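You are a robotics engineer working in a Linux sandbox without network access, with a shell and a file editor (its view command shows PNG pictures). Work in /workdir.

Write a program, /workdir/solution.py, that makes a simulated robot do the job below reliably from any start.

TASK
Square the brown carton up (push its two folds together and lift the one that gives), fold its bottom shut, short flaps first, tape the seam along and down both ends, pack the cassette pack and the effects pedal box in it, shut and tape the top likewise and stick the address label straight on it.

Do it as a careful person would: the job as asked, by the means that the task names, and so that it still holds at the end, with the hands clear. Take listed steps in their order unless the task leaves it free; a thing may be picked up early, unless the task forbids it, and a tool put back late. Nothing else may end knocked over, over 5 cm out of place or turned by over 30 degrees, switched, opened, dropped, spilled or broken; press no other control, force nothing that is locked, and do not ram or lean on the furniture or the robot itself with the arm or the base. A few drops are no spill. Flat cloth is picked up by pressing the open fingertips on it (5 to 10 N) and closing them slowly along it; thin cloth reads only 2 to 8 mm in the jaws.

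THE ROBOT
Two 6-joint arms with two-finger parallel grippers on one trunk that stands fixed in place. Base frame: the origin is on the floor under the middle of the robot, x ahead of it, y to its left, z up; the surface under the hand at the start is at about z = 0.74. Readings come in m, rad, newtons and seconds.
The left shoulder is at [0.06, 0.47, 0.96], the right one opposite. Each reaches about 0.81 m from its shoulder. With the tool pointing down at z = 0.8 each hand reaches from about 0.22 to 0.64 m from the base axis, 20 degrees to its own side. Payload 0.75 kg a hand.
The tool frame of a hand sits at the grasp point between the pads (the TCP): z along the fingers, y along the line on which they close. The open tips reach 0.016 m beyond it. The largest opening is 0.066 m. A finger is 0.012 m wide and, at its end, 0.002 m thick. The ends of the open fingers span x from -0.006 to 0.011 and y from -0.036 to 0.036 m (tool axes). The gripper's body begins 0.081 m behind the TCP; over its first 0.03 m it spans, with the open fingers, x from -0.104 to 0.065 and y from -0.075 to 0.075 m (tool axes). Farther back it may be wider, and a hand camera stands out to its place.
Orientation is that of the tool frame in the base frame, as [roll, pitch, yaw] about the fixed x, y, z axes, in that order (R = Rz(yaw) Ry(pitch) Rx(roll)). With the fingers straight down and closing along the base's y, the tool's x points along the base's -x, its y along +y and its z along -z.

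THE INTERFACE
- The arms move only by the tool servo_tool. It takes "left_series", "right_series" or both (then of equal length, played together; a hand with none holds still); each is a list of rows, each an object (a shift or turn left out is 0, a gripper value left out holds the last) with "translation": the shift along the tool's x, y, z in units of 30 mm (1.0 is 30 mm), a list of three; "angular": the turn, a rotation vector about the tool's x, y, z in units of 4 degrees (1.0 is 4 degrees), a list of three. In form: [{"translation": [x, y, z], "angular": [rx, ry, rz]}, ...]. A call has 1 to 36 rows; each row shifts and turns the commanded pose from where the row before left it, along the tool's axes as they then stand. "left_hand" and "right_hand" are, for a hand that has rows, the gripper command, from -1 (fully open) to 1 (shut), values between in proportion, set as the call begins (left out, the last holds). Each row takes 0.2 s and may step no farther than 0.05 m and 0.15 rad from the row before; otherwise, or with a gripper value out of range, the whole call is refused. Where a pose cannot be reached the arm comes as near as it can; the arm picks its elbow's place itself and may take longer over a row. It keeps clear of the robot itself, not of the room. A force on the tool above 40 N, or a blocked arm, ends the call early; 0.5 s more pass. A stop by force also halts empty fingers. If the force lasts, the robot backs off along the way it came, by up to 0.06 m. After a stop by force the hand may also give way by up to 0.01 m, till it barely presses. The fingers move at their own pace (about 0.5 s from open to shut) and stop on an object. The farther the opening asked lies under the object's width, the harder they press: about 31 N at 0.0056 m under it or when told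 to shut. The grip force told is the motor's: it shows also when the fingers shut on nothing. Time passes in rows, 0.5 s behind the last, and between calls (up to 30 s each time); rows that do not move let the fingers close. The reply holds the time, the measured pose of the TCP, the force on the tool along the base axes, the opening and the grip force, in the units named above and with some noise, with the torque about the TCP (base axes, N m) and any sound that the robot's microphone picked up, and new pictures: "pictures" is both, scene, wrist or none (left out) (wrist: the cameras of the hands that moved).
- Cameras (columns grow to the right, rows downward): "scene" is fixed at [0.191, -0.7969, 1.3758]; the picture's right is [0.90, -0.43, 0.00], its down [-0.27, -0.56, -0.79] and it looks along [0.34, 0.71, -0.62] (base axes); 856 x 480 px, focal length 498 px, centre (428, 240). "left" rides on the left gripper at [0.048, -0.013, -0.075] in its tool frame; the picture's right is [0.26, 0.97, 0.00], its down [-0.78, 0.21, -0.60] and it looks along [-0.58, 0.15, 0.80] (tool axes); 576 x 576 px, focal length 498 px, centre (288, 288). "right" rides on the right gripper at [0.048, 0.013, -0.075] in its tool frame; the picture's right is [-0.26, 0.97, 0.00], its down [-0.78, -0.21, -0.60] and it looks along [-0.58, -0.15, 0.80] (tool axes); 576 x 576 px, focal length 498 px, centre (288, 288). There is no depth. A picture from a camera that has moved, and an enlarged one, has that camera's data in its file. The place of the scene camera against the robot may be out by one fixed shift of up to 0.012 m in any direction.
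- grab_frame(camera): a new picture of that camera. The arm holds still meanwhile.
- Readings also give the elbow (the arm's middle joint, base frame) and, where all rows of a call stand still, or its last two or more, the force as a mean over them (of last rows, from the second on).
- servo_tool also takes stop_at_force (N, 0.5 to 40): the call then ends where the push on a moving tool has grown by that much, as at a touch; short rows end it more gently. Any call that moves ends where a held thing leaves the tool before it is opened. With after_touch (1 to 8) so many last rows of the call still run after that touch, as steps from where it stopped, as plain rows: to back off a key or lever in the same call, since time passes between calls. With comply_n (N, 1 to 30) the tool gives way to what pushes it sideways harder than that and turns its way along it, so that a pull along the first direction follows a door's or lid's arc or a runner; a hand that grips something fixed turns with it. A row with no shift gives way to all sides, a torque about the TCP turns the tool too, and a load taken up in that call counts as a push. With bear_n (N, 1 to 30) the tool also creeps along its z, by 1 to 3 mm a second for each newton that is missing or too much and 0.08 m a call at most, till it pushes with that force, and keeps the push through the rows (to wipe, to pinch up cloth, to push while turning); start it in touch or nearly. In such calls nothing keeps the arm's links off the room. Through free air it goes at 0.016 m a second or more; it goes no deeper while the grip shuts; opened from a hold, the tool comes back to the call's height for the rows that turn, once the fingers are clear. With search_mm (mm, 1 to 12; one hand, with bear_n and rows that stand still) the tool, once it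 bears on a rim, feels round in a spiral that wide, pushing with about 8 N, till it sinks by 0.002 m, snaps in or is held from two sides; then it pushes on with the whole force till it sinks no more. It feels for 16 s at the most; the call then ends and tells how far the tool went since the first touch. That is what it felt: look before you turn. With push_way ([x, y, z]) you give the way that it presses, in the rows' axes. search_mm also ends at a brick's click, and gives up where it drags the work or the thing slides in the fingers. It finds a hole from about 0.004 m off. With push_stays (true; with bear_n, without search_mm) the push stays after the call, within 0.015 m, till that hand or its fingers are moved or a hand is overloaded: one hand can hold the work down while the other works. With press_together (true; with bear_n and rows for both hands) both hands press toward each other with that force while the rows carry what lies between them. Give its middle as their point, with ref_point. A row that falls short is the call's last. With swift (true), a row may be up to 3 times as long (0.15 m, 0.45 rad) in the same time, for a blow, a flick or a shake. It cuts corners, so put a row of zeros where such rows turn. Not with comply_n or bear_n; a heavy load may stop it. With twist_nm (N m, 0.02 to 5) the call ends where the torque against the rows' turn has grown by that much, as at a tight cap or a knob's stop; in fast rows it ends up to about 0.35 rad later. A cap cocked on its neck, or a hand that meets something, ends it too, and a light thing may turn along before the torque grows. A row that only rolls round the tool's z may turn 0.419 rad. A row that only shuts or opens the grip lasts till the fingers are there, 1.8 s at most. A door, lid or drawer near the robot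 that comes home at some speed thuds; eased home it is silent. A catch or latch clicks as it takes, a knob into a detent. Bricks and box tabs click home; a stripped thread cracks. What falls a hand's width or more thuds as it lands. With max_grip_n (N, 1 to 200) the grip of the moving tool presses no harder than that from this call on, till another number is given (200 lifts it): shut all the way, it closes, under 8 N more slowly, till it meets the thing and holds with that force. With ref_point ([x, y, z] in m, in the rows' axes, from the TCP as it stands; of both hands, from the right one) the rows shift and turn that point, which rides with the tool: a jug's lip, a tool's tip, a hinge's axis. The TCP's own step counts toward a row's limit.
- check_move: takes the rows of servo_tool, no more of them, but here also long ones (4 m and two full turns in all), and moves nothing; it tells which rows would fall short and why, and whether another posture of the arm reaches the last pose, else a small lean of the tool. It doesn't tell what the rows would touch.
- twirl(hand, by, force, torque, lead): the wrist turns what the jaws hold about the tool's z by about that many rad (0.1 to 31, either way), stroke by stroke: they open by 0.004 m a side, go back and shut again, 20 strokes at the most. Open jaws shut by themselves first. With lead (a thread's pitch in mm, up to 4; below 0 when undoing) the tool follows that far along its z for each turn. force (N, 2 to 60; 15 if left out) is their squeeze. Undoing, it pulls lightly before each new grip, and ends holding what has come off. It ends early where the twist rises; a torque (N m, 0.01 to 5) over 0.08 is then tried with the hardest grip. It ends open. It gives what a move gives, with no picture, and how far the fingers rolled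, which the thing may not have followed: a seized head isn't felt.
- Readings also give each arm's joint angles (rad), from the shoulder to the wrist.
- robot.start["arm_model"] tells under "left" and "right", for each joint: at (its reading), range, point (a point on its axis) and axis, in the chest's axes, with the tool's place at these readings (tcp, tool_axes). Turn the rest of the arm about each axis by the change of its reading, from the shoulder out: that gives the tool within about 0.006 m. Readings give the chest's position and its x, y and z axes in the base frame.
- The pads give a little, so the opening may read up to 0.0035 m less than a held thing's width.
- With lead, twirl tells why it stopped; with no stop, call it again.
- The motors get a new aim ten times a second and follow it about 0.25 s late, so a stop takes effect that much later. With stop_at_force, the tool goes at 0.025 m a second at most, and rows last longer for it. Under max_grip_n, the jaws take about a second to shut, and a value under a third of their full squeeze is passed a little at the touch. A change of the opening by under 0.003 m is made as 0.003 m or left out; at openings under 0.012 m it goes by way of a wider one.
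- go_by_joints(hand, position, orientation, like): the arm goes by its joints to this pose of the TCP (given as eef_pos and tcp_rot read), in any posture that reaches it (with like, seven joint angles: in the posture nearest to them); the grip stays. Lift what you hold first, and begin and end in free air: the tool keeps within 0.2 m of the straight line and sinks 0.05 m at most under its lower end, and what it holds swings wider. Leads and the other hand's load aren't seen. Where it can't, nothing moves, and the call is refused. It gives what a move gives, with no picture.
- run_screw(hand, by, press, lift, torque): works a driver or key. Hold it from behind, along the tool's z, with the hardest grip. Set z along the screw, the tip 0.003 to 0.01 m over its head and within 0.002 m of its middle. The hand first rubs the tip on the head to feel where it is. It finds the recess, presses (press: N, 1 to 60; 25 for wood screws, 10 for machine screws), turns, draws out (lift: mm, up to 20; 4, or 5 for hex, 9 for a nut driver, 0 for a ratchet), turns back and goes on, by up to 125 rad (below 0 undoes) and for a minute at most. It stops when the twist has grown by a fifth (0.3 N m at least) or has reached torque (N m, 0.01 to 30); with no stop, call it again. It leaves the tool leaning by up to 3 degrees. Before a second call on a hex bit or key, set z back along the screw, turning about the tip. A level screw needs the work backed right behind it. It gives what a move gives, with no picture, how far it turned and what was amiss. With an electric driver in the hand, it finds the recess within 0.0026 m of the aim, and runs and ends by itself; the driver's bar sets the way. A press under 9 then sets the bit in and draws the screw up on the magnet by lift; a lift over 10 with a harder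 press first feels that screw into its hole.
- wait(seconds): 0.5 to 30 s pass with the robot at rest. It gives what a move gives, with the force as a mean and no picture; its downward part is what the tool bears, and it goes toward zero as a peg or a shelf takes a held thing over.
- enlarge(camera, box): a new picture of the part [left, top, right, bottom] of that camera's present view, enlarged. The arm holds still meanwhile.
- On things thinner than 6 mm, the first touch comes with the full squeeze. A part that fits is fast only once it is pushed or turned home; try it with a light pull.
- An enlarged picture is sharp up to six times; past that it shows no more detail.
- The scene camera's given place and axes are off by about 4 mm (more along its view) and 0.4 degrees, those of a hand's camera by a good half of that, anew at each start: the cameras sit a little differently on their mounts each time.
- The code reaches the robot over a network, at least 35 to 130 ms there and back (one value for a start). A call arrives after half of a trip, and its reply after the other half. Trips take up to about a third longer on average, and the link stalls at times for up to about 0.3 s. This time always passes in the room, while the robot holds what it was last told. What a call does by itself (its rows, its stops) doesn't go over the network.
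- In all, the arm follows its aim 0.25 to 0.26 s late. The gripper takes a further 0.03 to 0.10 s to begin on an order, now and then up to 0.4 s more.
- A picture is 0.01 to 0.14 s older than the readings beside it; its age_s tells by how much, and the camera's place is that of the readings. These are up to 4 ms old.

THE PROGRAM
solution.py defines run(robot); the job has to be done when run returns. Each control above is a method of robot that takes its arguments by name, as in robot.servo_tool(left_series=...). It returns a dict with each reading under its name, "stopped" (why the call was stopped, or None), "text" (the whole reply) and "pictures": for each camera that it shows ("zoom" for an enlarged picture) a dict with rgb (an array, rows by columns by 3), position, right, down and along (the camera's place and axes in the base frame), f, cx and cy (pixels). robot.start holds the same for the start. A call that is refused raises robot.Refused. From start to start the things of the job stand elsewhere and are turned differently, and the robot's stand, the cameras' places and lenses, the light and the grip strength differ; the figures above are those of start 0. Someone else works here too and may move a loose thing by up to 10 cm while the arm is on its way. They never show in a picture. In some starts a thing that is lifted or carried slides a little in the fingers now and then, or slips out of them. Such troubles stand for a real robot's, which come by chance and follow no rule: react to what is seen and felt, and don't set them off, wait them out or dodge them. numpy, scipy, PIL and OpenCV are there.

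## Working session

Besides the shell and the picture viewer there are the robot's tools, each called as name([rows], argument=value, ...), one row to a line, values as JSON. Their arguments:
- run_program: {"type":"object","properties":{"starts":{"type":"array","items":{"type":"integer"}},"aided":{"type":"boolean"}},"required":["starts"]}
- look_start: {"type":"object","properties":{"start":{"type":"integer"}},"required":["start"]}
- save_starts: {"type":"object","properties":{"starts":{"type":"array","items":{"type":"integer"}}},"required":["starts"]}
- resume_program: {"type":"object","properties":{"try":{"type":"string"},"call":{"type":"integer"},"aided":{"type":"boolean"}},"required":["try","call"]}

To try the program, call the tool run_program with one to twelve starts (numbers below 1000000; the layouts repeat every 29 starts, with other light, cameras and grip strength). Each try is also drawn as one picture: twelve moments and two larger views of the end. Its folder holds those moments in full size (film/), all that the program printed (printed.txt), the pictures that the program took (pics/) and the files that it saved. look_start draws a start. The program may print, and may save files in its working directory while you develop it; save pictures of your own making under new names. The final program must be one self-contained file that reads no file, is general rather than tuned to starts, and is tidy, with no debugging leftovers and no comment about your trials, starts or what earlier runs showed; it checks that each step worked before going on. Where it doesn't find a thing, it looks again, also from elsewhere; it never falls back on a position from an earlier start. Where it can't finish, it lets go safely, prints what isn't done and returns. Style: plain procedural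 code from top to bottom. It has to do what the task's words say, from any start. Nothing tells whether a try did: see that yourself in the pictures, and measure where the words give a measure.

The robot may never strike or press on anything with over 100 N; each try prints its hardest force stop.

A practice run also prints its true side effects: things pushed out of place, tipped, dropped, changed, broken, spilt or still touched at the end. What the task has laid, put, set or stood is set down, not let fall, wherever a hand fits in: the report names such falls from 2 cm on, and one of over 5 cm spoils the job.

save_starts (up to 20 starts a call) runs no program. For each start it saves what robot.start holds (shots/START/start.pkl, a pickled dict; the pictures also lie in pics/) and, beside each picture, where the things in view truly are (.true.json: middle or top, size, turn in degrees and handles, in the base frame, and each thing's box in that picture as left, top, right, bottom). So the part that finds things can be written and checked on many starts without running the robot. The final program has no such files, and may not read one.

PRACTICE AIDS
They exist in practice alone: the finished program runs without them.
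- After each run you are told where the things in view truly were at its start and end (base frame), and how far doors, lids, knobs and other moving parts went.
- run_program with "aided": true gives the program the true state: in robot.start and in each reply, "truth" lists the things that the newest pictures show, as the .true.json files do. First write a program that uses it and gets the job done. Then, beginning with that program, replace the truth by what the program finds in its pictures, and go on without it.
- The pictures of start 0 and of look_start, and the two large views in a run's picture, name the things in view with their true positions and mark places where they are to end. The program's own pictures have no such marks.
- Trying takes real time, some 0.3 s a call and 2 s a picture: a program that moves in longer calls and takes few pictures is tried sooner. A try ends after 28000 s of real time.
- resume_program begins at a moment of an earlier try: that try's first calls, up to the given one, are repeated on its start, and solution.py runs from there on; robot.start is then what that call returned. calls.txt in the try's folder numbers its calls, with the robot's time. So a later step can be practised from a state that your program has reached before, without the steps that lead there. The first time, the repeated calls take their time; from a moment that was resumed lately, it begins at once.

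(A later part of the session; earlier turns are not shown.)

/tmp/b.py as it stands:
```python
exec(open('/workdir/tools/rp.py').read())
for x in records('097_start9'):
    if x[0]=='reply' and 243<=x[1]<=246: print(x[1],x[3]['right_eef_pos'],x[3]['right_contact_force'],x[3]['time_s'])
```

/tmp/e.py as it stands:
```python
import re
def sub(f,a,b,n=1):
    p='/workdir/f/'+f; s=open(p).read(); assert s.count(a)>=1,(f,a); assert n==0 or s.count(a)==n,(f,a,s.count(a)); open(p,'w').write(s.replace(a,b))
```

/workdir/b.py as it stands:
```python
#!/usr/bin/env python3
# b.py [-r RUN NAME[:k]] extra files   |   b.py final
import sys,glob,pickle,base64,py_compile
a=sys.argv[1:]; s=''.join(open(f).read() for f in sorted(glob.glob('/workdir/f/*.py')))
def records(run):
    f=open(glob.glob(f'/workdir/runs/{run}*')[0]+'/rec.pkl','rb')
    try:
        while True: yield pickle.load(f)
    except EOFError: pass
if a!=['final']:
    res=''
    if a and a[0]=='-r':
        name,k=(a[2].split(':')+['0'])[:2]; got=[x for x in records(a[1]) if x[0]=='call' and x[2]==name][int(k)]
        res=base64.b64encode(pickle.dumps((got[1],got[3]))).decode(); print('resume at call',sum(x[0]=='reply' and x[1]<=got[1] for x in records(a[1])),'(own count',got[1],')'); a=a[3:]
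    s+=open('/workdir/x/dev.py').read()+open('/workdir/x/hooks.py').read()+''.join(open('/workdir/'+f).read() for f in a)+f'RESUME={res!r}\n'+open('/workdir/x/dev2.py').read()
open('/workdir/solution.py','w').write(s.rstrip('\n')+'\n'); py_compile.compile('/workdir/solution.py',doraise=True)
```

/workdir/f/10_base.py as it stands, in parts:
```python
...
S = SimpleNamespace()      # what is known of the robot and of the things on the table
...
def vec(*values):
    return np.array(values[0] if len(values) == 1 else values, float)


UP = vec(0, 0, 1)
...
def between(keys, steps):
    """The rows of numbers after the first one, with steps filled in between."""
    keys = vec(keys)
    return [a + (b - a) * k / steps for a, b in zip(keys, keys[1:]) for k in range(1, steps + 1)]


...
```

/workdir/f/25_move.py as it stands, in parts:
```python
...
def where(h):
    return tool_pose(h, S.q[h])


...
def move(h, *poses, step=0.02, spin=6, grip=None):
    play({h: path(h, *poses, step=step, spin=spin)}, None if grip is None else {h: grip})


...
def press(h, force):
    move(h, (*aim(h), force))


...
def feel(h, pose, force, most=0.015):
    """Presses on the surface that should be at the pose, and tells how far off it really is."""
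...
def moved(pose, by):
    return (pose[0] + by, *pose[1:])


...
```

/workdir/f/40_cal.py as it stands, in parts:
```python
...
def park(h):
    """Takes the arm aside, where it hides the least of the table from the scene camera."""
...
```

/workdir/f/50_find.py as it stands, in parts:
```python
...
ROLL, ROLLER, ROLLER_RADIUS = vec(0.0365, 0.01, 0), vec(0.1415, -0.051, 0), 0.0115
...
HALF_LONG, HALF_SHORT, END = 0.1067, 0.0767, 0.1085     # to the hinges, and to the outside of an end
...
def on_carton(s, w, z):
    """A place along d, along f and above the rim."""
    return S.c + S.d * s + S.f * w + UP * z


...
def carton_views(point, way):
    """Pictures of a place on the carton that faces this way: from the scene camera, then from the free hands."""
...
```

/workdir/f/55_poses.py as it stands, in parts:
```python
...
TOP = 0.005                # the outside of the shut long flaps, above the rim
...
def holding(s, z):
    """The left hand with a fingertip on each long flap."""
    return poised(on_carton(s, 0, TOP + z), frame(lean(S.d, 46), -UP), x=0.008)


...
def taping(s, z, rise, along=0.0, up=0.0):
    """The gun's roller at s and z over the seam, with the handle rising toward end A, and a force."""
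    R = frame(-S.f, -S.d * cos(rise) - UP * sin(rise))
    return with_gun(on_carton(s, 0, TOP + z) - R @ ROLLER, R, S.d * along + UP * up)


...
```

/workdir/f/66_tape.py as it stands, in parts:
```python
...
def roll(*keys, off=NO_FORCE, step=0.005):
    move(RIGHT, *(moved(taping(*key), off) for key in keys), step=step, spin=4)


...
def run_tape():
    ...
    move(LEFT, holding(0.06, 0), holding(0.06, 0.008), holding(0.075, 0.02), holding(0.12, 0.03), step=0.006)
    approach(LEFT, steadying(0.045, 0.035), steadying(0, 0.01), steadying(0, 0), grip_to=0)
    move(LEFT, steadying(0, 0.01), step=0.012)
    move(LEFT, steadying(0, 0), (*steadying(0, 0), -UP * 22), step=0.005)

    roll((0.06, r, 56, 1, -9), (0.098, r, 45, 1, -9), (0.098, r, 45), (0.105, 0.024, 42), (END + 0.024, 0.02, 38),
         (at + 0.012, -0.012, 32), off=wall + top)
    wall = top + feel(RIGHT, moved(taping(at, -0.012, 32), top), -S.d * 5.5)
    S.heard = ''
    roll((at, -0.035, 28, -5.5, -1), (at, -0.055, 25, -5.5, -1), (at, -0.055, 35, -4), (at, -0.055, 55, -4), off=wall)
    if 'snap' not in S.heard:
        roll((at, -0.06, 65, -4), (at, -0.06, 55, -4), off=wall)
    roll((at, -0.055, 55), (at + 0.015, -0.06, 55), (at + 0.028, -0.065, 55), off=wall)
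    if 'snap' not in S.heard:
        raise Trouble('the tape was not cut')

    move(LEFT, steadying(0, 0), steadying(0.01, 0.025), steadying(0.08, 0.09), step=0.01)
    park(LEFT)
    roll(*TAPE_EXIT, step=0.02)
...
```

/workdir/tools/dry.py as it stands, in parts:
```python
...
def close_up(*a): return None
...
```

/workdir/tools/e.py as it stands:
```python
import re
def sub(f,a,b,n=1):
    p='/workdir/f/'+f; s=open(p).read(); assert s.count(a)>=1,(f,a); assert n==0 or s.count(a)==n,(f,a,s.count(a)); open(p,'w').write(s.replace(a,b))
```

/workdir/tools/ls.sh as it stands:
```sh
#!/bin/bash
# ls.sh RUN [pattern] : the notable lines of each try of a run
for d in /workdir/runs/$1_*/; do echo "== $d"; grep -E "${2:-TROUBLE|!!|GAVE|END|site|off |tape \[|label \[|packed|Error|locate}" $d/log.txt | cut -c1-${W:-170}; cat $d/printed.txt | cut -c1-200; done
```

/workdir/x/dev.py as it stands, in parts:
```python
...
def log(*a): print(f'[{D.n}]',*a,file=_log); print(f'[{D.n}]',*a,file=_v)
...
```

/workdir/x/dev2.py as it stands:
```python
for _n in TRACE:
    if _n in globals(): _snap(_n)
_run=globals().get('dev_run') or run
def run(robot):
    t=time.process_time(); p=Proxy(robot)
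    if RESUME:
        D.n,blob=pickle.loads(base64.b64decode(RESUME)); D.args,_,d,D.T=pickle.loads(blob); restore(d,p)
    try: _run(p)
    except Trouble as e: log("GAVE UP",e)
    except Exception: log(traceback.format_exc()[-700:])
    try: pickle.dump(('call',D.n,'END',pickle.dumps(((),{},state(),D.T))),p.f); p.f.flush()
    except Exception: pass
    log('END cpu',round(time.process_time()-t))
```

View /workdir/view/a.png

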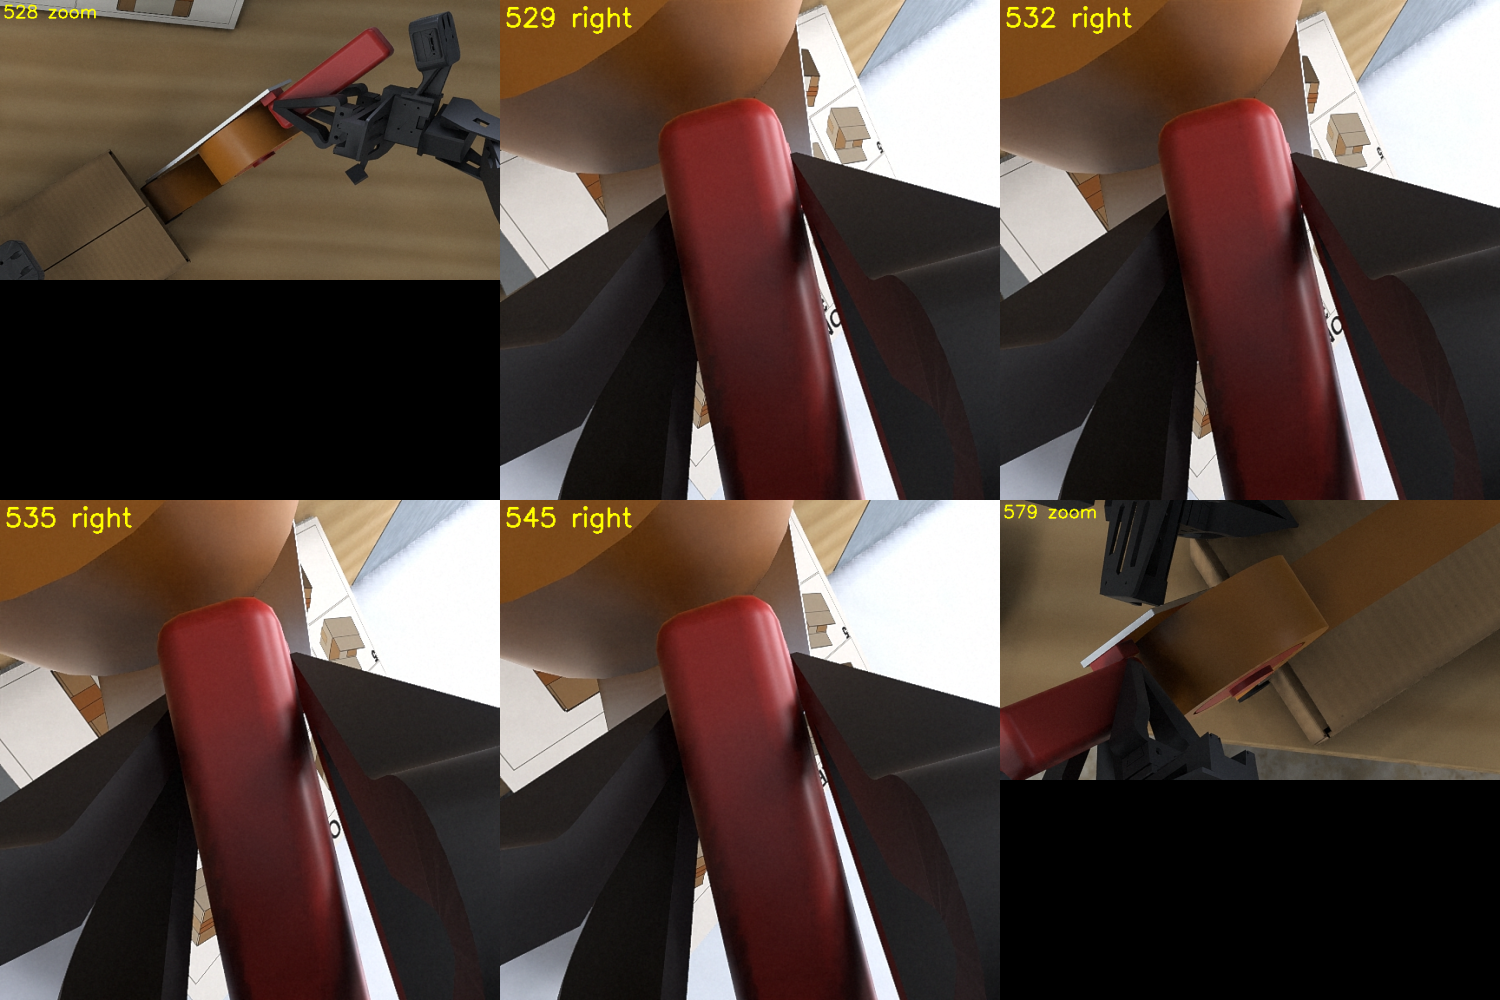

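```bash
cd /workdir; cat > x/a.py <<'E'
def rpos():
    p,R=where(RIGHT); x=p+R@S.contact[RIGHT]-on_carton(0,0,TOP); return (vec(x@S.d,x@S.f,x[2])*1000).round(1)
def st(key,off):
    S.heard=''; roll(tuple(key),off=off); log('   key',vec(key),rpos(),S.heard)
def dev_run(robot):
    at, r = END + ROLLER_RADIUS, ROLLER_RADIUS; Z=-0.062; side=S.f*0.05
    press(LEFT, -UP * 22)
    roll((-at - 0.012, Z, 125),off=side)
    wall = side+feel(RIGHT, moved(taping(-at, Z, 125),side), S.d * 4.5); log(rpos())
    for z in np.arange(Z+0.004,-0.02,0.004): st((-at,z,125,4.5,1),wall)
    roll((-at, -0.01, 125), (-at - 0.003, 0.01, 115), (-END - 0.005, 0.022, 95), (-0.098, 0.02, 80), off=wall)
    top = feel(RIGHT, moved(taping(-0.098, r, 80), wall), -UP * 7)
    for key in between([(-0.098,r,80,0,-7),(-0.07,r,80,0,-7),(-0.07,r,110,0,-7)],3): st(key,wall+top)
    roll((-0.07,0.05,100),off=wall+top); log(S.heard)
    move(LEFT, holding(0.06, 0), holding(0.06, 0.065), holding(0.11, 0.1)); park(LEFT)
    close_up(on_carton(-END,0,-0.04),0.12)
    for view in carton_views(on_carton(-END,0.03,-0.05), -S.d): log(view.camera)
E
./b.py -r 116_start29 END x/a.py; sed -n '/^def carton_views/,/^def sight_of/p;/^def view_from/,/^def /p' f/*.py
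```

```text
resume at call 167 (own count 667 )
def view_from(h, target, way, far=0.3):
    """Takes the hand's camera to a place that lies this way from the target. None if it cannot get there."""
    options = [q for _ in range(300)
               for q in postures(h, *looking(h, target + unit(unit(way) + S.rng.normal(0, 0.2, 3)) * far, target,
                                             S.rng.uniform(0, 360))) if slack(h, q) > 0.15]
    for q in sorted(options, key=lambda q: norm(q - S.q[h]))[:80]:
        if clearance(h, q, width=WIDE)[0] > S.gap + 0.01 and route(h, q) is not None:
            travel(h, q)
            grip(h, WIDE)
            return picture(h)
    return None


def table_views(first):
def carton_views(point, way):
    """Pictures of a place on the carton that faces this way: from the scene camera, then from the free hands."""
    if unit(corrected(S.scene).p - point) @ way > 0.3:
        yield close_up(point, 0.15)
    for h in sorted(HANDS, key=lambda h: norm(point + way - SHOULDER[h])):
        view = view_from(h, point, way + 0.7 * UP, 0.28) if is_free(h) else None
        if view:
            yield view


def sight_of(points, way):
```

resume_program(try="116_start29", call=663, aided=true)

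```text
start 29: the program ran to its end; ended at 1171 s after 30 calls; force stops 0; side effects: post gun is still touched; picture: runs/118_start29/film.png
truly, at the start (base frame, m): brown carton middle [0.459, -0.203, 0.742], turned -56.0 degrees; cassette pack middle [0.473, 0.024, 0.775], turned 75.0 degrees; brown carton inside top [0.422, -0.228, 0.818], turned -56.0 degrees; effects pedal box middle [0.35, 0.133, 0.764], turned -138.0 degrees; address label middle [0.612, 0.03, 0.815], turned -129.0 degrees; brown carton front bottom flap middle [0.385, -0.253, 0.742], turned to 0.0 degrees (shut 90.0, open 0.0); brown carton left bottom flap middle [0.372, -0.226, 0.748], turned to 0.0 degrees (shut 90.0, open 0.0); brown carton back bottom flap middle [0.47, -0.377, 0.751], turned to 0.0 degrees (shut 90.0, open 0.0); brown carton left wall middle [0.442, -0.178, 0.748], turned to 2.0 degrees (shut 90.0, open 0.0); brown carton back wall middle [0.543, -0.327, 0.751], turned to 178.0 degrees (shut 90.0, open 0.0); brown carton left top flap middle [0.512, -0.131, 0.748], turned to 0.0 degrees (shut 90.0, open 0.0); brown carton front top flap middle [0.532, -0.153, 0.742], turned to 0.0 degrees (shut 90.0, open 0.0); brown carton back top flap middle [0.617, -0.277, 0.751], turned to 0.0 degrees (shut 90.0, open 0.0); label feeder middle [0.632, 0.013, 0.777], turned -129.0 degrees; red tape gun middle [0.523, -0.584, 0.769], turned -10.0 degrees
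truly, at the end (base frame, m): brown carton middle [0.392, -0.197, 0.792], turned 127.0 degrees; cassette pack middle [0.463, -0.14, 0.779], turned 39.0 degrees; effects pedal box middle [0.499, -0.185, 0.771], turned 37.0 degrees; address label middle [0.612, 0.03, 0.815], turned -129.0 degrees; red tape gun middle [0.581, -0.23, 1.025], turned 126.0 degrees; brown carton back top flap middle [0.488, -0.12, 0.866], turned to 53.3 degrees (shut 90.0, open 0.0); brown carton left top flap middle [0.493, -0.204, 0.841], turned to 87.8 degrees (shut 90.0, open 0.0); brown carton front top flap middle [0.416, -0.178, 0.866], turned to 52.5 degrees (shut 90.0, open 0.0); brown carton left wall middle [0.517, -0.234, 0.792], turned to 89.1 degrees (shut 90.0, open 0.0); brown carton back wall middle [0.512, -0.102, 0.792], turned to 90.9 degrees (shut 90.0, open 0.0); brown carton right top flap middle [0.41, -0.094, 0.832], turned to 100.6 degrees (shut 90.0, open 0.0); carton leaflet middle [0.838, -0.227, 0.873], turned -87.0 degrees; brown carton right wall middle [0.387, -0.064, 0.792], turned to 89.1 degrees (shut 90.0, open 0.0); label feeder middle [0.632, 0.013, 0.777], turned -129.0 degrees
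truly, parts that move: brown carton front bottom flap turns from 90 (shut) to 0 (open) degrees: 0 at the start, 0 to 0 on the way, 0 at the end; brown carton left bottom flap turns from 90 (shut) to 0 (open) degrees: 0 at the start, 0 to 0 on the way, 0 at the end; brown carton back bottom flap turns from 90 (shut) to 0 (open) degrees: 0 at the start, 0 to 0 on the way, 0 at the end; brown carton left wall turns from 90 (shut) to 0 (open) degrees: 2 at the start, 2 to 89.1 on the way, 89.1 at the end; brown carton back wall turns from 90 (shut) to 0 (open) degrees: 178 at the start, 90.9 to 178 on the way, 90.9 at the end; brown carton left top flap turns from 90 (shut) to 0 (open) degrees: 0 at the start, 0 to 90.1 on the way, 87.8 at the end; brown carton front top flap turns from 90 (shut) to 0 (open) degrees: 0 at the start, 0 to 90.3 on the way, 52.5 at the end; brown carton back top flap turns from 90 (shut) to 0 (open) degrees: 0 at the start, 0 to 90.4 on the way, 53.3 at the end
```

```bash
cd /workdir; cut -c1-140 runs/118_start29/log.txt
```

```text
[672]       feel right [-1.9  2.4  0. ] lag [ 1.3  0.7 -1.7]
[672] [-116.7   48.5  -60.3]
[673]    key [ -0.12   -0.058 125.      4.5     1.   ] [-115.3   49.4  -55.2] 
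[674]    key [ -0.12   -0.054 125.      4.5     1.   ] [-114.    49.2  -52. ] 
[675]    key [ -0.12  -0.05 125.     4.5    1.  ] [-113.8   49.2  -47.6] 
[676]    key [ -0.12   -0.046 125.      4.5     1.   ] [-113.7   49.6  -43.4] 
[677]    key [ -0.12   -0.042 125.      4.5     1.   ] [-113.5   48.5  -40.4] 
[678]    key [ -0.12   -0.038 125.      4.5     1.   ] [-113.7   48.7  -36.5] 
[679]    key [ -0.12   -0.034 125.      4.5     1.   ] [-113.3   48.6  -32.2] 
[680]    key [ -0.12  -0.03 125.     4.5    1.  ] [-113.2   49.2  -27.9] 
[681]    key [ -0.12   -0.026 125.      4.5     1.   ] [-113.3   49.8  -24. ] 
[682]    key [ -0.12   -0.022 125.      4.5     1.   ] [-113.2   49.7  -19. ] 
[686]       feel right [0.  0.  5.3] lag [3.6 0.3 0.1]
[687]    key [-0.089  0.011 80.     0.    -7.   ] [-89.7  46.6  16.5] 
[688]    key [-0.079  0.011 80.     0.    -7.   ] [-80.4  47.6  16.6] 
[689]    key [-0.07   0.011 80.     0.    -7.   ] [-70.3  46.9  16.4] 
[690]    key [-0.07   0.011 90.     0.    -7.   ] [-69.5  45.7  16.9] 
[691]    key [ -0.07    0.011 100.      0.     -7.   ] [-71.4  47.3  17.2] 
[692]    key [ -0.07    0.011 110.      0.     -7.   ] [-71.7  47.6  16.5] 
[693] 
[697] END cpu 1
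```

```bash
cd /workdir; python3 - <<'E'
exec(open('/workdir/tools/e.py').read())
sub('66_tape.py','''    S.heard = ''
    roll((at, -0.035, 28, -5.5, -1), (at, -0.055, 25, -5.5, -1), (at, -0.055, 35, -4), (at, -0.055, 55, -4), off=wall)
''','''    roll((at, -0.035, 28, -5.5, -1), (at, -0.055, 25, -5.5, -1), (at, -0.055, 28, -5), off=wall)
    S.heard = ''
    roll((at, -0.055, 35, -4), (at, -0.055, 55, -4), off=wall)
''')
s=open('b.py').read()
s=s.replace("sum(x[0]=='reply' and x[1]<=got[1] for x in records(a[1]))","len(open(glob.glob(f'/workdir/runs/{a[1]}*')[0]+'/calls.txt').readlines())-sum(x[0]=='reply' and x[1]>got[1] for x in records(a[1]))")
open('b.py','w').write(s)
E
./b.py -r 113_start29 carry:3 x/a.py; ./b.py
```

```text
resume at call 496 (own count 500 )
```

run_program(starts=[31,32,35,36], aided=true)

```text
start 31: the program ran to its end; ended at 1437 s after 870 calls; force stops 0; side effects: none; picture: runs/119_start31/film.png
truly, at the start (base frame, m): brown carton middle [0.49, -0.055, 0.742], turned -90.0 degrees; cassette pack middle [0.506, 0.219, 0.775], turned -127.0 degrees; brown carton inside top [0.445, -0.055, 0.818], turned -90.0 degrees; effects pedal box middle [0.401, 0.102, 0.764], turned 19.0 degrees; address label middle [0.62, 0.24, 0.815], turned -90.0 degrees; brown carton left bottom flap middle [0.405, -0.025, 0.748], turned to 0.0 degrees (shut 90.0, open 0.0); brown carton front bottom flap middle [0.401, -0.055, 0.742], turned to 0.0 degrees (shut 90.0, open 0.0); brown carton back bottom flap middle [0.401, -0.205, 0.751], turned to 0.0 degrees (shut 90.0, open 0.0); brown carton left wall middle [0.49, -0.025, 0.748], turned to 2.0 degrees (shut 90.0, open 0.0); brown carton back wall middle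 [0.49, -0.205, 0.751], turned to 178.0 degrees (shut 90.0, open 0.0); label feeder middle [0.646, 0.24, 0.777], turned -90.0 degrees; brown carton left top flap middle [0.575, -0.025, 0.748], turned to 0.0 degrees (shut 90.0, open 0.0); brown carton front top flap middle [0.579, -0.055, 0.742], turned to 0.0 degrees (shut 90.0, open 0.0); brown carton back top flap middle [0.579, -0.205, 0.751], turned to 0.0 degrees (shut 90.0, open 0.0)
truly, at the end (base frame, m): brown carton middle [0.38, -0.198, 0.792], turned 127.0 degrees; address label middle [0.418, -0.177, 0.845], turned -143.0 degrees; red tape gun middle [0.528, -0.487, 0.769], turned 10.0 degrees; label feeder middle [0.646, 0.24, 0.777], turned -90.0 degrees
truly, parts that move: brown carton left bottom flap turns from 90 (shut) to 0 (open) degrees: 0 at the start, 0 to 105.4 on the way, 89.7 at the end; brown carton front bottom flap turns from 90 (shut) to 0 (open) degrees: 0 at the start, -0.7 to 90.3 on the way, 90 at the end; brown carton back bottom flap turns from 90 (shut) to 0 (open) degrees: 0 at the start, -1.5 to 90.4 on the way, 90 at the end; brown carton left wall turns from 90 (shut) to 0 (open) degrees: 2 at the start, 2 to 130 on the way, 89.2 at the end; brown carton back wall turns from 90 (shut) to 0 (open) degrees: 178 at the start, 50 to 178 on the way, 90.8 at the end; brown carton left top flap turns from 90 (shut) to 0 (open) degrees: 0 at the start, 0 to 106.6 on the way, 89.9 at the end; brown carton front top flap turns from 90 (shut) to 0 (open) degrees: 0 at the start, -0.3 to 90.3 on the way, 90.3 at the end; brown carton back top flap turns from 90 (shut) to 0 (open) degrees: 0 at the start, -0.3 to 90.3 on the way, 90.2 at the end
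Trying again, since the right hand missed the tape gun.
Trying again, since the tape gun is not where it was.
The carton is packed, taped and labelled.

start 32: the program ran to its end; ended at 1313 s after 807 calls; force stops 0; side effects: none; picture: runs/119_start32/film.png
truly, at the start (base frame, m): brown carton middle [0.486, -0.189, 0.742], turned -100.0 degrees; cassette pack middle [0.479, 0.197, 0.775], turned 116.0 degrees; brown carton inside top [0.442, -0.181, 0.818], turned -100.0 degrees; effects pedal box middle [0.513, 0.035, 0.764], turned -55.0 degrees; address label middle [0.643, 0.169, 0.815], turned -111.0 degrees; brown carton left bottom flap middle [0.407, -0.144, 0.748], turned to 0.0 degrees (shut 90.0, open 0.0); brown carton front bottom flap middle [0.398, -0.173, 0.742], turned to 0.0 degrees (shut 90.0, open 0.0); brown carton back bottom flap middle [0.372, -0.321, 0.751], turned to 0.0 degrees (shut 90.0, open 0.0); brown carton left wall middle [0.491, -0.159, 0.748], turned to 2.0 degrees (shut 90.0, open 0.0); brown carton back wall middle [0.459, -0.336, 0.751], turned to 178.0 degrees (shut 90.0, open 0.0)
truly, at the end (base frame, m): brown carton middle [0.382, -0.199, 0.792], turned 127.0 degrees; address label middle [0.419, -0.173, 0.845], turned -142.0 degrees; red tape gun middle [0.527, -0.549, 0.769], turned -1.0 degrees; brown carton left top flap middle [0.484, -0.207, 0.839], turned to 90.0 degrees (shut 90.0, open 0.0); brown carton front top flap middle [0.413, -0.176, 0.843], turned to 90.3 degrees (shut 90.0, open 0.0); brown carton left wall middle [0.508, -0.237, 0.792], turned to 89.3 degrees (shut 90.0, open 0.0); brown carton back top flap middle [0.474, -0.128, 0.843], turned to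 90.2 degrees (shut 90.0, open 0.0); brown carton right top flap middle [0.402, -0.096, 0.832], turned to 100.5 degrees (shut 90.0, open 0.0)
truly, parts that move: brown carton left bottom flap turns from 90 (shut) to 0 (open) degrees: 0 at the start, 0 to 111.1 on the way, 89.7 at the end; brown carton front bottom flap turns from 90 (shut) to 0 (open) degrees: 0 at the start, -0.5 to 90.4 on the way, 90 at the end; brown carton back bottom flap turns from 90 (shut) to 0 (open) degrees: 0 at the start, -0.1 to 90.3 on the way, 90 at the end; brown carton left wall turns from 90 (shut) to 0 (open) degrees: 2 at the start, 2 to 133.5 on the way, 89.3 at the end; brown carton back wall turns from 90 (shut) to 0 (open) degrees: 178 at the start, 46.5 to 178 on the way, 90.7 at the end; brown carton back top flap turns from 90 (shut) to 0 (open) degrees: 0 at the start, -0.5 to 90.3 on the way, 90.2 at the end; brown carton front top flap turns from 90 (shut) to 0 (open) degrees: 0 at the start, 0 to 90.3 on the way, 90.3 at the end; brown carton left top flap turns from 90 (shut) to 0 (open) degrees: 0 at the start, 0 to 107 on the way, 90 at the end
Trying again, since a finger came down on the cassette pack.
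The carton is packed, taped and labelled.

start 35: the program ran to its end; ended at 791 s after 452 calls; force stops 0; side effects: none; picture: runs/119_start35/film.png
truly, at the start (base frame, m): brown carton middle [0.44, -0.155, 0.742], turned -90.0 degrees; cassette pack middle [0.44, 0.187, 0.775], turned -109.0 degrees; brown carton inside top [0.395, -0.155, 0.818], turned -90.0 degrees; effects pedal box middle [0.302, 0.141, 0.764], turned 91.0 degrees; address label middle [0.57, 0.14, 0.815], turned -90.0 degrees; brown carton left bottom flap middle [0.355, -0.125, 0.748], turned to 0.0 degrees (shut 90.0, open 0.0); brown carton front bottom flap middle [0.351, -0.155, 0.742], turned to 0.0 degrees (shut 90.0, open 0.0); brown carton left wall middle [0.44, -0.125, 0.748], turned to 2.0 degrees (shut 90.0, open 0.0); brown carton back bottom flap middle [0.351, -0.305, 0.751], turned to 0.0 degrees (shut 90.0, open 0.0); brown carton back wall middle [0.44, -0.305, 0.751], turned to 178.0 degrees (shut 90.0, open 0.0); brown carton left top flap middle [0.525, -0.125, 0.748], turned to 0.0 degrees (shut 90.0, open 0.0); brown carton front top flap middle [0.529, -0.155, 0.742], turned to 0.0 degrees (shut 90.0, open 0.0); brown carton back top flap middle [0.529, -0.305, 0.751], turned to 0.0 degrees (shut 90.0, open 0.0); label feeder middle [0.596, 0.14, 0.777], turned -90.0 degrees
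truly, at the end (base frame, m): brown carton middle [0.495, -0.111, 0.866], turned 131.0 degrees; cassette pack middle [0.44, 0.187, 0.775], turned -109.0 degrees; brown carton inside top [0.437, -0.161, 0.911], turned 131.0 degrees; effects pedal box middle [0.319, 0.189, 0.764], turned 87.0 degrees; address label middle [0.57, 0.14, 0.815], turned -90.0 degrees; red tape gun middle [0.479, -0.586, 0.769], turned 10.0 degrees
truly, parts that move: brown carton left bottom flap turns from 90 (shut) to 0 (open) degrees: 0 at the start, 0 to 110.5 on the way, 88.4 at the end; brown carton front bottom flap turns from 90 (shut) to 0 (open) degrees: 0 at the start, -0.1 to 90.3 on the way, 52.8 at the end; brown carton left wall turns from 90 (shut) to 0 (open) degrees: 2 at the start, 2 to 134.6 on the way, 88.2 at the end; brown carton back bottom flap turns from 90 (shut) to 0 (open) degrees: 0 at the start, -0.2 to 90.3 on the way, 53.3 at the end; brown carton back wall turns from 90 (shut) to 0 (open) degrees: 178 at the start, 45.4 to 178 on the way, 91.8 at the end; brown carton left top flap turns from 90 (shut) to 0 (open) degrees: 0 at the start, 0 to 0 on the way, 0 at the end; brown carton front top flap turns from 90 (shut) to 0 (open) degrees: 0 at the start, -0.3 to 1.2 on the way, 1.2 at the end; brown carton back top flap turns from 90 (shut) to 0 (open) degrees: 0 at the start, -0.5 to 1.6 on the way, 1.1 at the end
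Trying again, since a place is out of reach of the right hand.
Trying again, since a place is out of reach of the right hand.
Trying again, since a place is out of reach of the right hand.
Trying again, since a place is out of reach of the right hand.
Trying again, since a place is out of reach of the right hand.
Trying again, since a place is out of reach of the right hand.
Trying again, since a place is out of reach of the right hand.
Stopped, since a place is out of reach of the right hand. Not done: shutting and taping the bottom, packing the goods, shutting and taping the top, sticking the label on.

start 36: the program ran to its end; ended at 1265 s after 761 calls; force stops 0; side effects: none; picture: runs/119_start36/film.png
truly, at the start (base frame, m): brown carton middle [0.509, -0.198, 0.742], turned -104.0 degrees; cassette pack middle [0.522, 0.116, 0.775], turned 99.0 degrees; brown carton inside top [0.465, -0.188, 0.818], turned -104.0 degrees; effects pedal box middle [0.412, 0.169, 0.764], turned 93.0 degrees; address label middle [0.652, 0.161, 0.815], turned -115.0 degrees; brown carton front bottom flap middle [0.422, -0.177, 0.742], turned to 0.0 degrees (shut 90.0, open 0.0); brown carton left bottom flap middle [0.433, -0.149, 0.748], turned to 0.0 degrees (shut 90.0, open 0.0); brown carton back bottom flap middle [0.387, -0.323, 0.751], turned to 0.0 degrees (shut 90.0, open 0.0); brown carton left wall middle [0.516, -0.169, 0.748], turned to 2.0 degrees (shut 90.0, open 0.0); brown carton back wall middle [0.473, -0.344, 0.751], turned to 178.0 degrees (shut 90.0, open 0.0)
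truly, at the end (base frame, m): brown carton middle [0.39, -0.193, 0.792], turned 128.0 degrees; address label middle [0.421, -0.166, 0.845], turned -141.0 degrees; brown carton front top flap middle [0.42, -0.17, 0.843], turned to 90.2 degrees (shut 90.0, open 0.0); brown carton left top flap middle [0.492, -0.199, 0.839], turned to 89.9 degrees (shut 90.0, open 0.0); red tape gun middle [0.56, -0.562, 0.769], turned -6.0 degrees; brown carton left wall middle [0.516, -0.228, 0.792], turned to 89.1 degrees (shut 90.0, open 0.0)
truly, parts that move: brown carton front bottom flap turns from 90 (shut) to 0 (open) degrees: 0 at the start, -0.4 to 90.3 on the way, 90 at the end; brown carton left bottom flap turns from 90 (shut) to 0 (open) degrees: 0 at the start, -0.1 to 105 on the way, 89.7 at the end; brown carton back bottom flap turns from 90 (shut) to 0 (open) degrees: 0 at the start, -0.2 to 90.4 on the way, 90 at the end; brown carton left wall turns from 90 (shut) to 0 (open) degrees: 2 at the start, 2 to 134 on the way, 89.1 at the end; brown carton back wall turns from 90 (shut) to 0 (open) degrees: 178 at the start, 46 to 178 on the way, 90.9 at the end; brown carton back top flap turns from 90 (shut) to 0 (open) degrees: 0 at the start, -0.3 to 90.4 on the way, 90.2 at the end; brown carton front top flap turns from 90 (shut) to 0 (open) degrees: 0 at the start, -0.1 to 90.3 on the way, 90.2 at the end; brown carton left top flap turns from 90 (shut) to 0 (open) degrees: 0 at the start, -0.1 to 102.8 on the way, 89.9 at the end
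The carton is packed, taped and labelled.
```

```bash
cd /workdir; tools/ls.sh 119 "TROUBLE|!!.*(force|reach|block|crack|thud)|GAVE|END|tape \[|label \[|packed|Error|site" | grep -v "^Trying"; grep -B8 -m1 "TROUBLE" runs/119_start35/log.txt | cut -c1-170; grep -B12 -A3 -m1 "TROUBLE" runs/119_start31/verbose.txt | cut -c1-170; grep -B8 -m1 "TROUBLE" runs/119_start32/verbose.txt | cut -c1-170
```

```text
== /workdir/runs/119_start31/
[128] > choose_site
[128]       site [  0.45  -0.15 130.  ] edges 0.32 0.404 car [1.5 1.4 0.4] cas [ 3.3 -1.   0.5] eff [ 1.3  1.1 -0.6] lab [1.2 1.  0.2] tap [  1.4  20.1 -32.4]
[362]      TROUBLE the right hand missed the tape gun ['pick:1903', 'close_on:1886']
[393]      TROUBLE the tape gun is not where it was ['pick:1895', 'reach_for:1873']
[496]        tape [1. 1. 1.]
[580]        packed 1.0
[634]        packed 1.0
[822]        tape [1. 1. 1.]
[823]       see label [   0.622    0.24  -179.74 ] err [2.  0.4 0.3] q0.63
[828]       see label [   0.622    0.24  -179.75 ] err [1.7 0.3 0.2] q0.59
[870]        label [ -7.361 -39.726   0.158]
[870] END cpu 172
The carton is packed, taped and labelled.
== /workdir/runs/119_start32/
[134] > choose_site
[134]       site [  0.45  -0.15 130.  ] edges 0.316 0.3 car [ 2.6 -1.7 -0.4] cas [ 5.  -4.7  0.2] eff [ 5.1 -2.8 -0.4] lab [ 4.6 -3.6 -0.4] tap [ 0.3 -2.8 -0.3]
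[410]        tape [1. 1. 1.]
[491]        packed 1.0
[527]    TROUBLE a finger came down on the cassette pack ['pick:1902']
[588]        packed 1.0
[763]        tape [1. 1. 1.]
[764]       see label [  0.649   0.166 158.741] err [ 5.8 -3.4 -0.3] q0.64
[769]       see label [  0.649   0.165 158.075] err [ 6.3 -4.  -0.9] q0.55
[807]        label [ -1.357 -32.615   0.554]
[807] END cpu 149
The carton is packed, taped and labelled.
== /workdir/runs/119_start35/
[126] > choose_site
[126]       site [  0.45  -0.15 130.  ] edges 0.272 0.312 car [6.  5.  1.2] cas [1.1 4.8 0.8] eff [0.8 2.5 1.4] lab [1.5 7.1 0.9] tap [ 80.8  10.7 139. ]
[319]      TROUBLE a place is out of reach of the right hand ['pick:1895', 'reach_for:1867', 'approach:537']
[336]      TROUBLE a place is out of reach of the right hand ['pick:1895', 'reach_for:1867', 'approach:537']
[356]      TROUBLE a place is out of reach of the right hand ['pick:1895', 'reach_for:1867', 'approach:537']
[373]      TROUBLE a place is out of reach of the right hand ['pick:1895', 'reach_for:1867', 'approach:537']
[392]      TROUBLE a place is out of reach of the right hand ['pick:1895', 'reach_for:1867', 'approach:537']
[410]      TROUBLE a place is out of reach of the right hand ['pick:1895', 'reach_for:1867', 'approach:537']
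[428]      TROUBLE a place is out of reach of the right hand ['pick:1895', 'reach_for:1867', 'approach:537']
[447]      TROUBLE a place is out of reach of the right hand ['pick:1895', 'reach_for:1867', 'approach:537']
[447] GAVE 
[452] END cpu 156
Stopped, since a place is out of reach of the right hand. Not done: shutting and taping the bottom, packing the goods, shutting and taping the top, sticking the label on.
== /workdir/runs/119_start36/
[125] > choose_site
[125]       site [  0.45  -0.15 130.  ] edges 0.304 0.3 car [-3.5 -2.5  0. ] cas [-0.8 -4.1  0.2] eff [-1.   0.5 -0.4] lab [-0.6 -4.1 -0.3] tap [-6.4 -1.3  1. ]
[407]        tape [1. 1. 1.]
[483]        packed 1.0
[536]        packed 1.0
[717]        tape [1. 1. 1.]
[718]       see label [  0.652   0.157 154.433] err [-0.1 -4.  -0.6] q0.65
[723]       see label [  0.652   0.157 154.302] err [-0.5 -4.4 -0.7] q0.49
[761]        label [  1.612 -35.742   0.915]
[761] END cpu 141
The carton is packed, taped and labelled.
[294]       carton [ 0.443 -0.157] [131.  -2.  -1.  96.  43.  88.] q0.34 err [3. 6.] 1 z0.866 tilt90 lw88 f43 l88 b0 r100
[307]       carton [ 0.441 -0.157] [131.  -2.  44. 100.  43.  85.] q0.34 err [4. 6.] 1 z0.866 tilt90 lw88 f43 l88 b44 r100
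[307]  > tape_seam
[307]   > get_ready_to_tape
[307]    > hold_shut
[313]       carton [ 0.442 -0.157] [131.  -2.  44.  98.  43.  89.] q0.36 err [5. 6.] 1 z0.866 tilt90 lw88 f43 l88 b44 r100
[319]       carton [ 0.441 -0.156] [131.  -1.  85.  97.  94.  89.] q0.32 err [4. 7.] 1 z0.866 tilt90 lw89 f90 l90 b90 r100
[319]    > take_gun
[319]      TROUBLE a place is out of reach of the right hand ['pick:1895', 'reach_for:1867', 'approach:537']
[351]       carton [ 0.433 -0.147] [130.  -2.  85. 101.  96.  87.] q0.30 err [3. 2.] 0 z0.866 tilt90 lw89 f90 l90 b90 r102
[351]    > take_gun
[351]     > pick right tape gun 0.05 0.024
[352]     approach 539 r [ 0.336 -0.661  1.044] lag [ 1.6  0.8 -3.3] F [0. 0. 0.] [ 0. -0. -1.] w 49.7
[354]      > look_again tape gun right
[356]       see tape gun [  0.527  -0.464 -22.032] err [ -2.1  21.9 -32. ] q0.21
[357]     pick 1896 r [ 0.48  -0.464  0.807] lag [0.9 0.3 0.2] F [0. 0. 0.] [ 1. -0.  1.] w 49.7
[358]     settle 466 r [ 0.48  -0.464  0.807] lag [1.  0.1 0.3] F [0. 0. 0.] [ 1. -1.  2.] w 49.7
[359]     pick 1899 r [ 0.479 -0.463  0.779] lag [ 1.5 -0.9 -0.1] F [0. 0. 0.] [-3. -0.  2.] w 49.7
[360]     pick 1899 r [ 0.48  -0.463  0.766] lag [ 1.  -1.  -0.7] F [0. 0. 0.] [-3. -1.  3.] w 49.7
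[361]     close_on 1883 r [ 0.481 -0.462  0.766] lag [-0.4 -1.9 -0.8] F [0. 0. 0.] [-2. -1.  2.] w 0.0
[362]     close_on 1885 r [ 0.482 -0.461  0.766] lag [-1.  -2.6 -1.1] F [0. 0. 0.] [ 0. -0.  0.] w 49.9
[362]      TROUBLE the right hand missed the tape gun ['pick:1903', 'close_on:1886']
[362]   > let_go
[363]     let_go 1976 l [ 0.393 -0.094  0.945] lag [-0.6 -0.7 -8.2] F [0. 0. 0.] [ 1. -3.  3.] w 50.2
[364]     let_go 1978 l [ 0.36  -0.059  1.03 ] lag [-0.6 -0.   5.3] F [0. 0. 0.] [ 5. -8.  0.] w 49.9
[517]   > pick right cassette pack 0.066 0.0525
[518]     approach 539 r [ 0.394 -0.47   1.043] lag [ 3.   0.2 -1.4] F [0. 0. 0.] [1. 0. 0.] w 66.1
[521]    > look_again cassette pack right
[523]       see cassette [   0.397    0.071 -104.326] err [ 4.7 -1.4 -0.3] q0.37
[524]     pick 1896 r [0.401 0.091 0.85 ] lag [ 0.7 -0.8 -2.1] F [0. 0. 0.] [3. 2. 2.] w 66.1
[525]     settle 466 r [0.401 0.091 0.849] lag [ 0.9 -0.6 -0.9] F [0. 0. 0.] [1. 1. 2.] w 66.1
[526]     pick 1899 r [0.402 0.093 0.829] lag [-0.9 -3.2 -9.2] F [0. 0. 0.] [ 2. -1. 14.] w 66.1
[527]     pick 1901 r [0.4   0.09  0.876] lag [1.3 0.1 0.2] F [0. 0. 0.] [-1. -2. -3.] w 66.1
[527]    TROUBLE a finger came down on the cassette pack ['pick:1902']
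```

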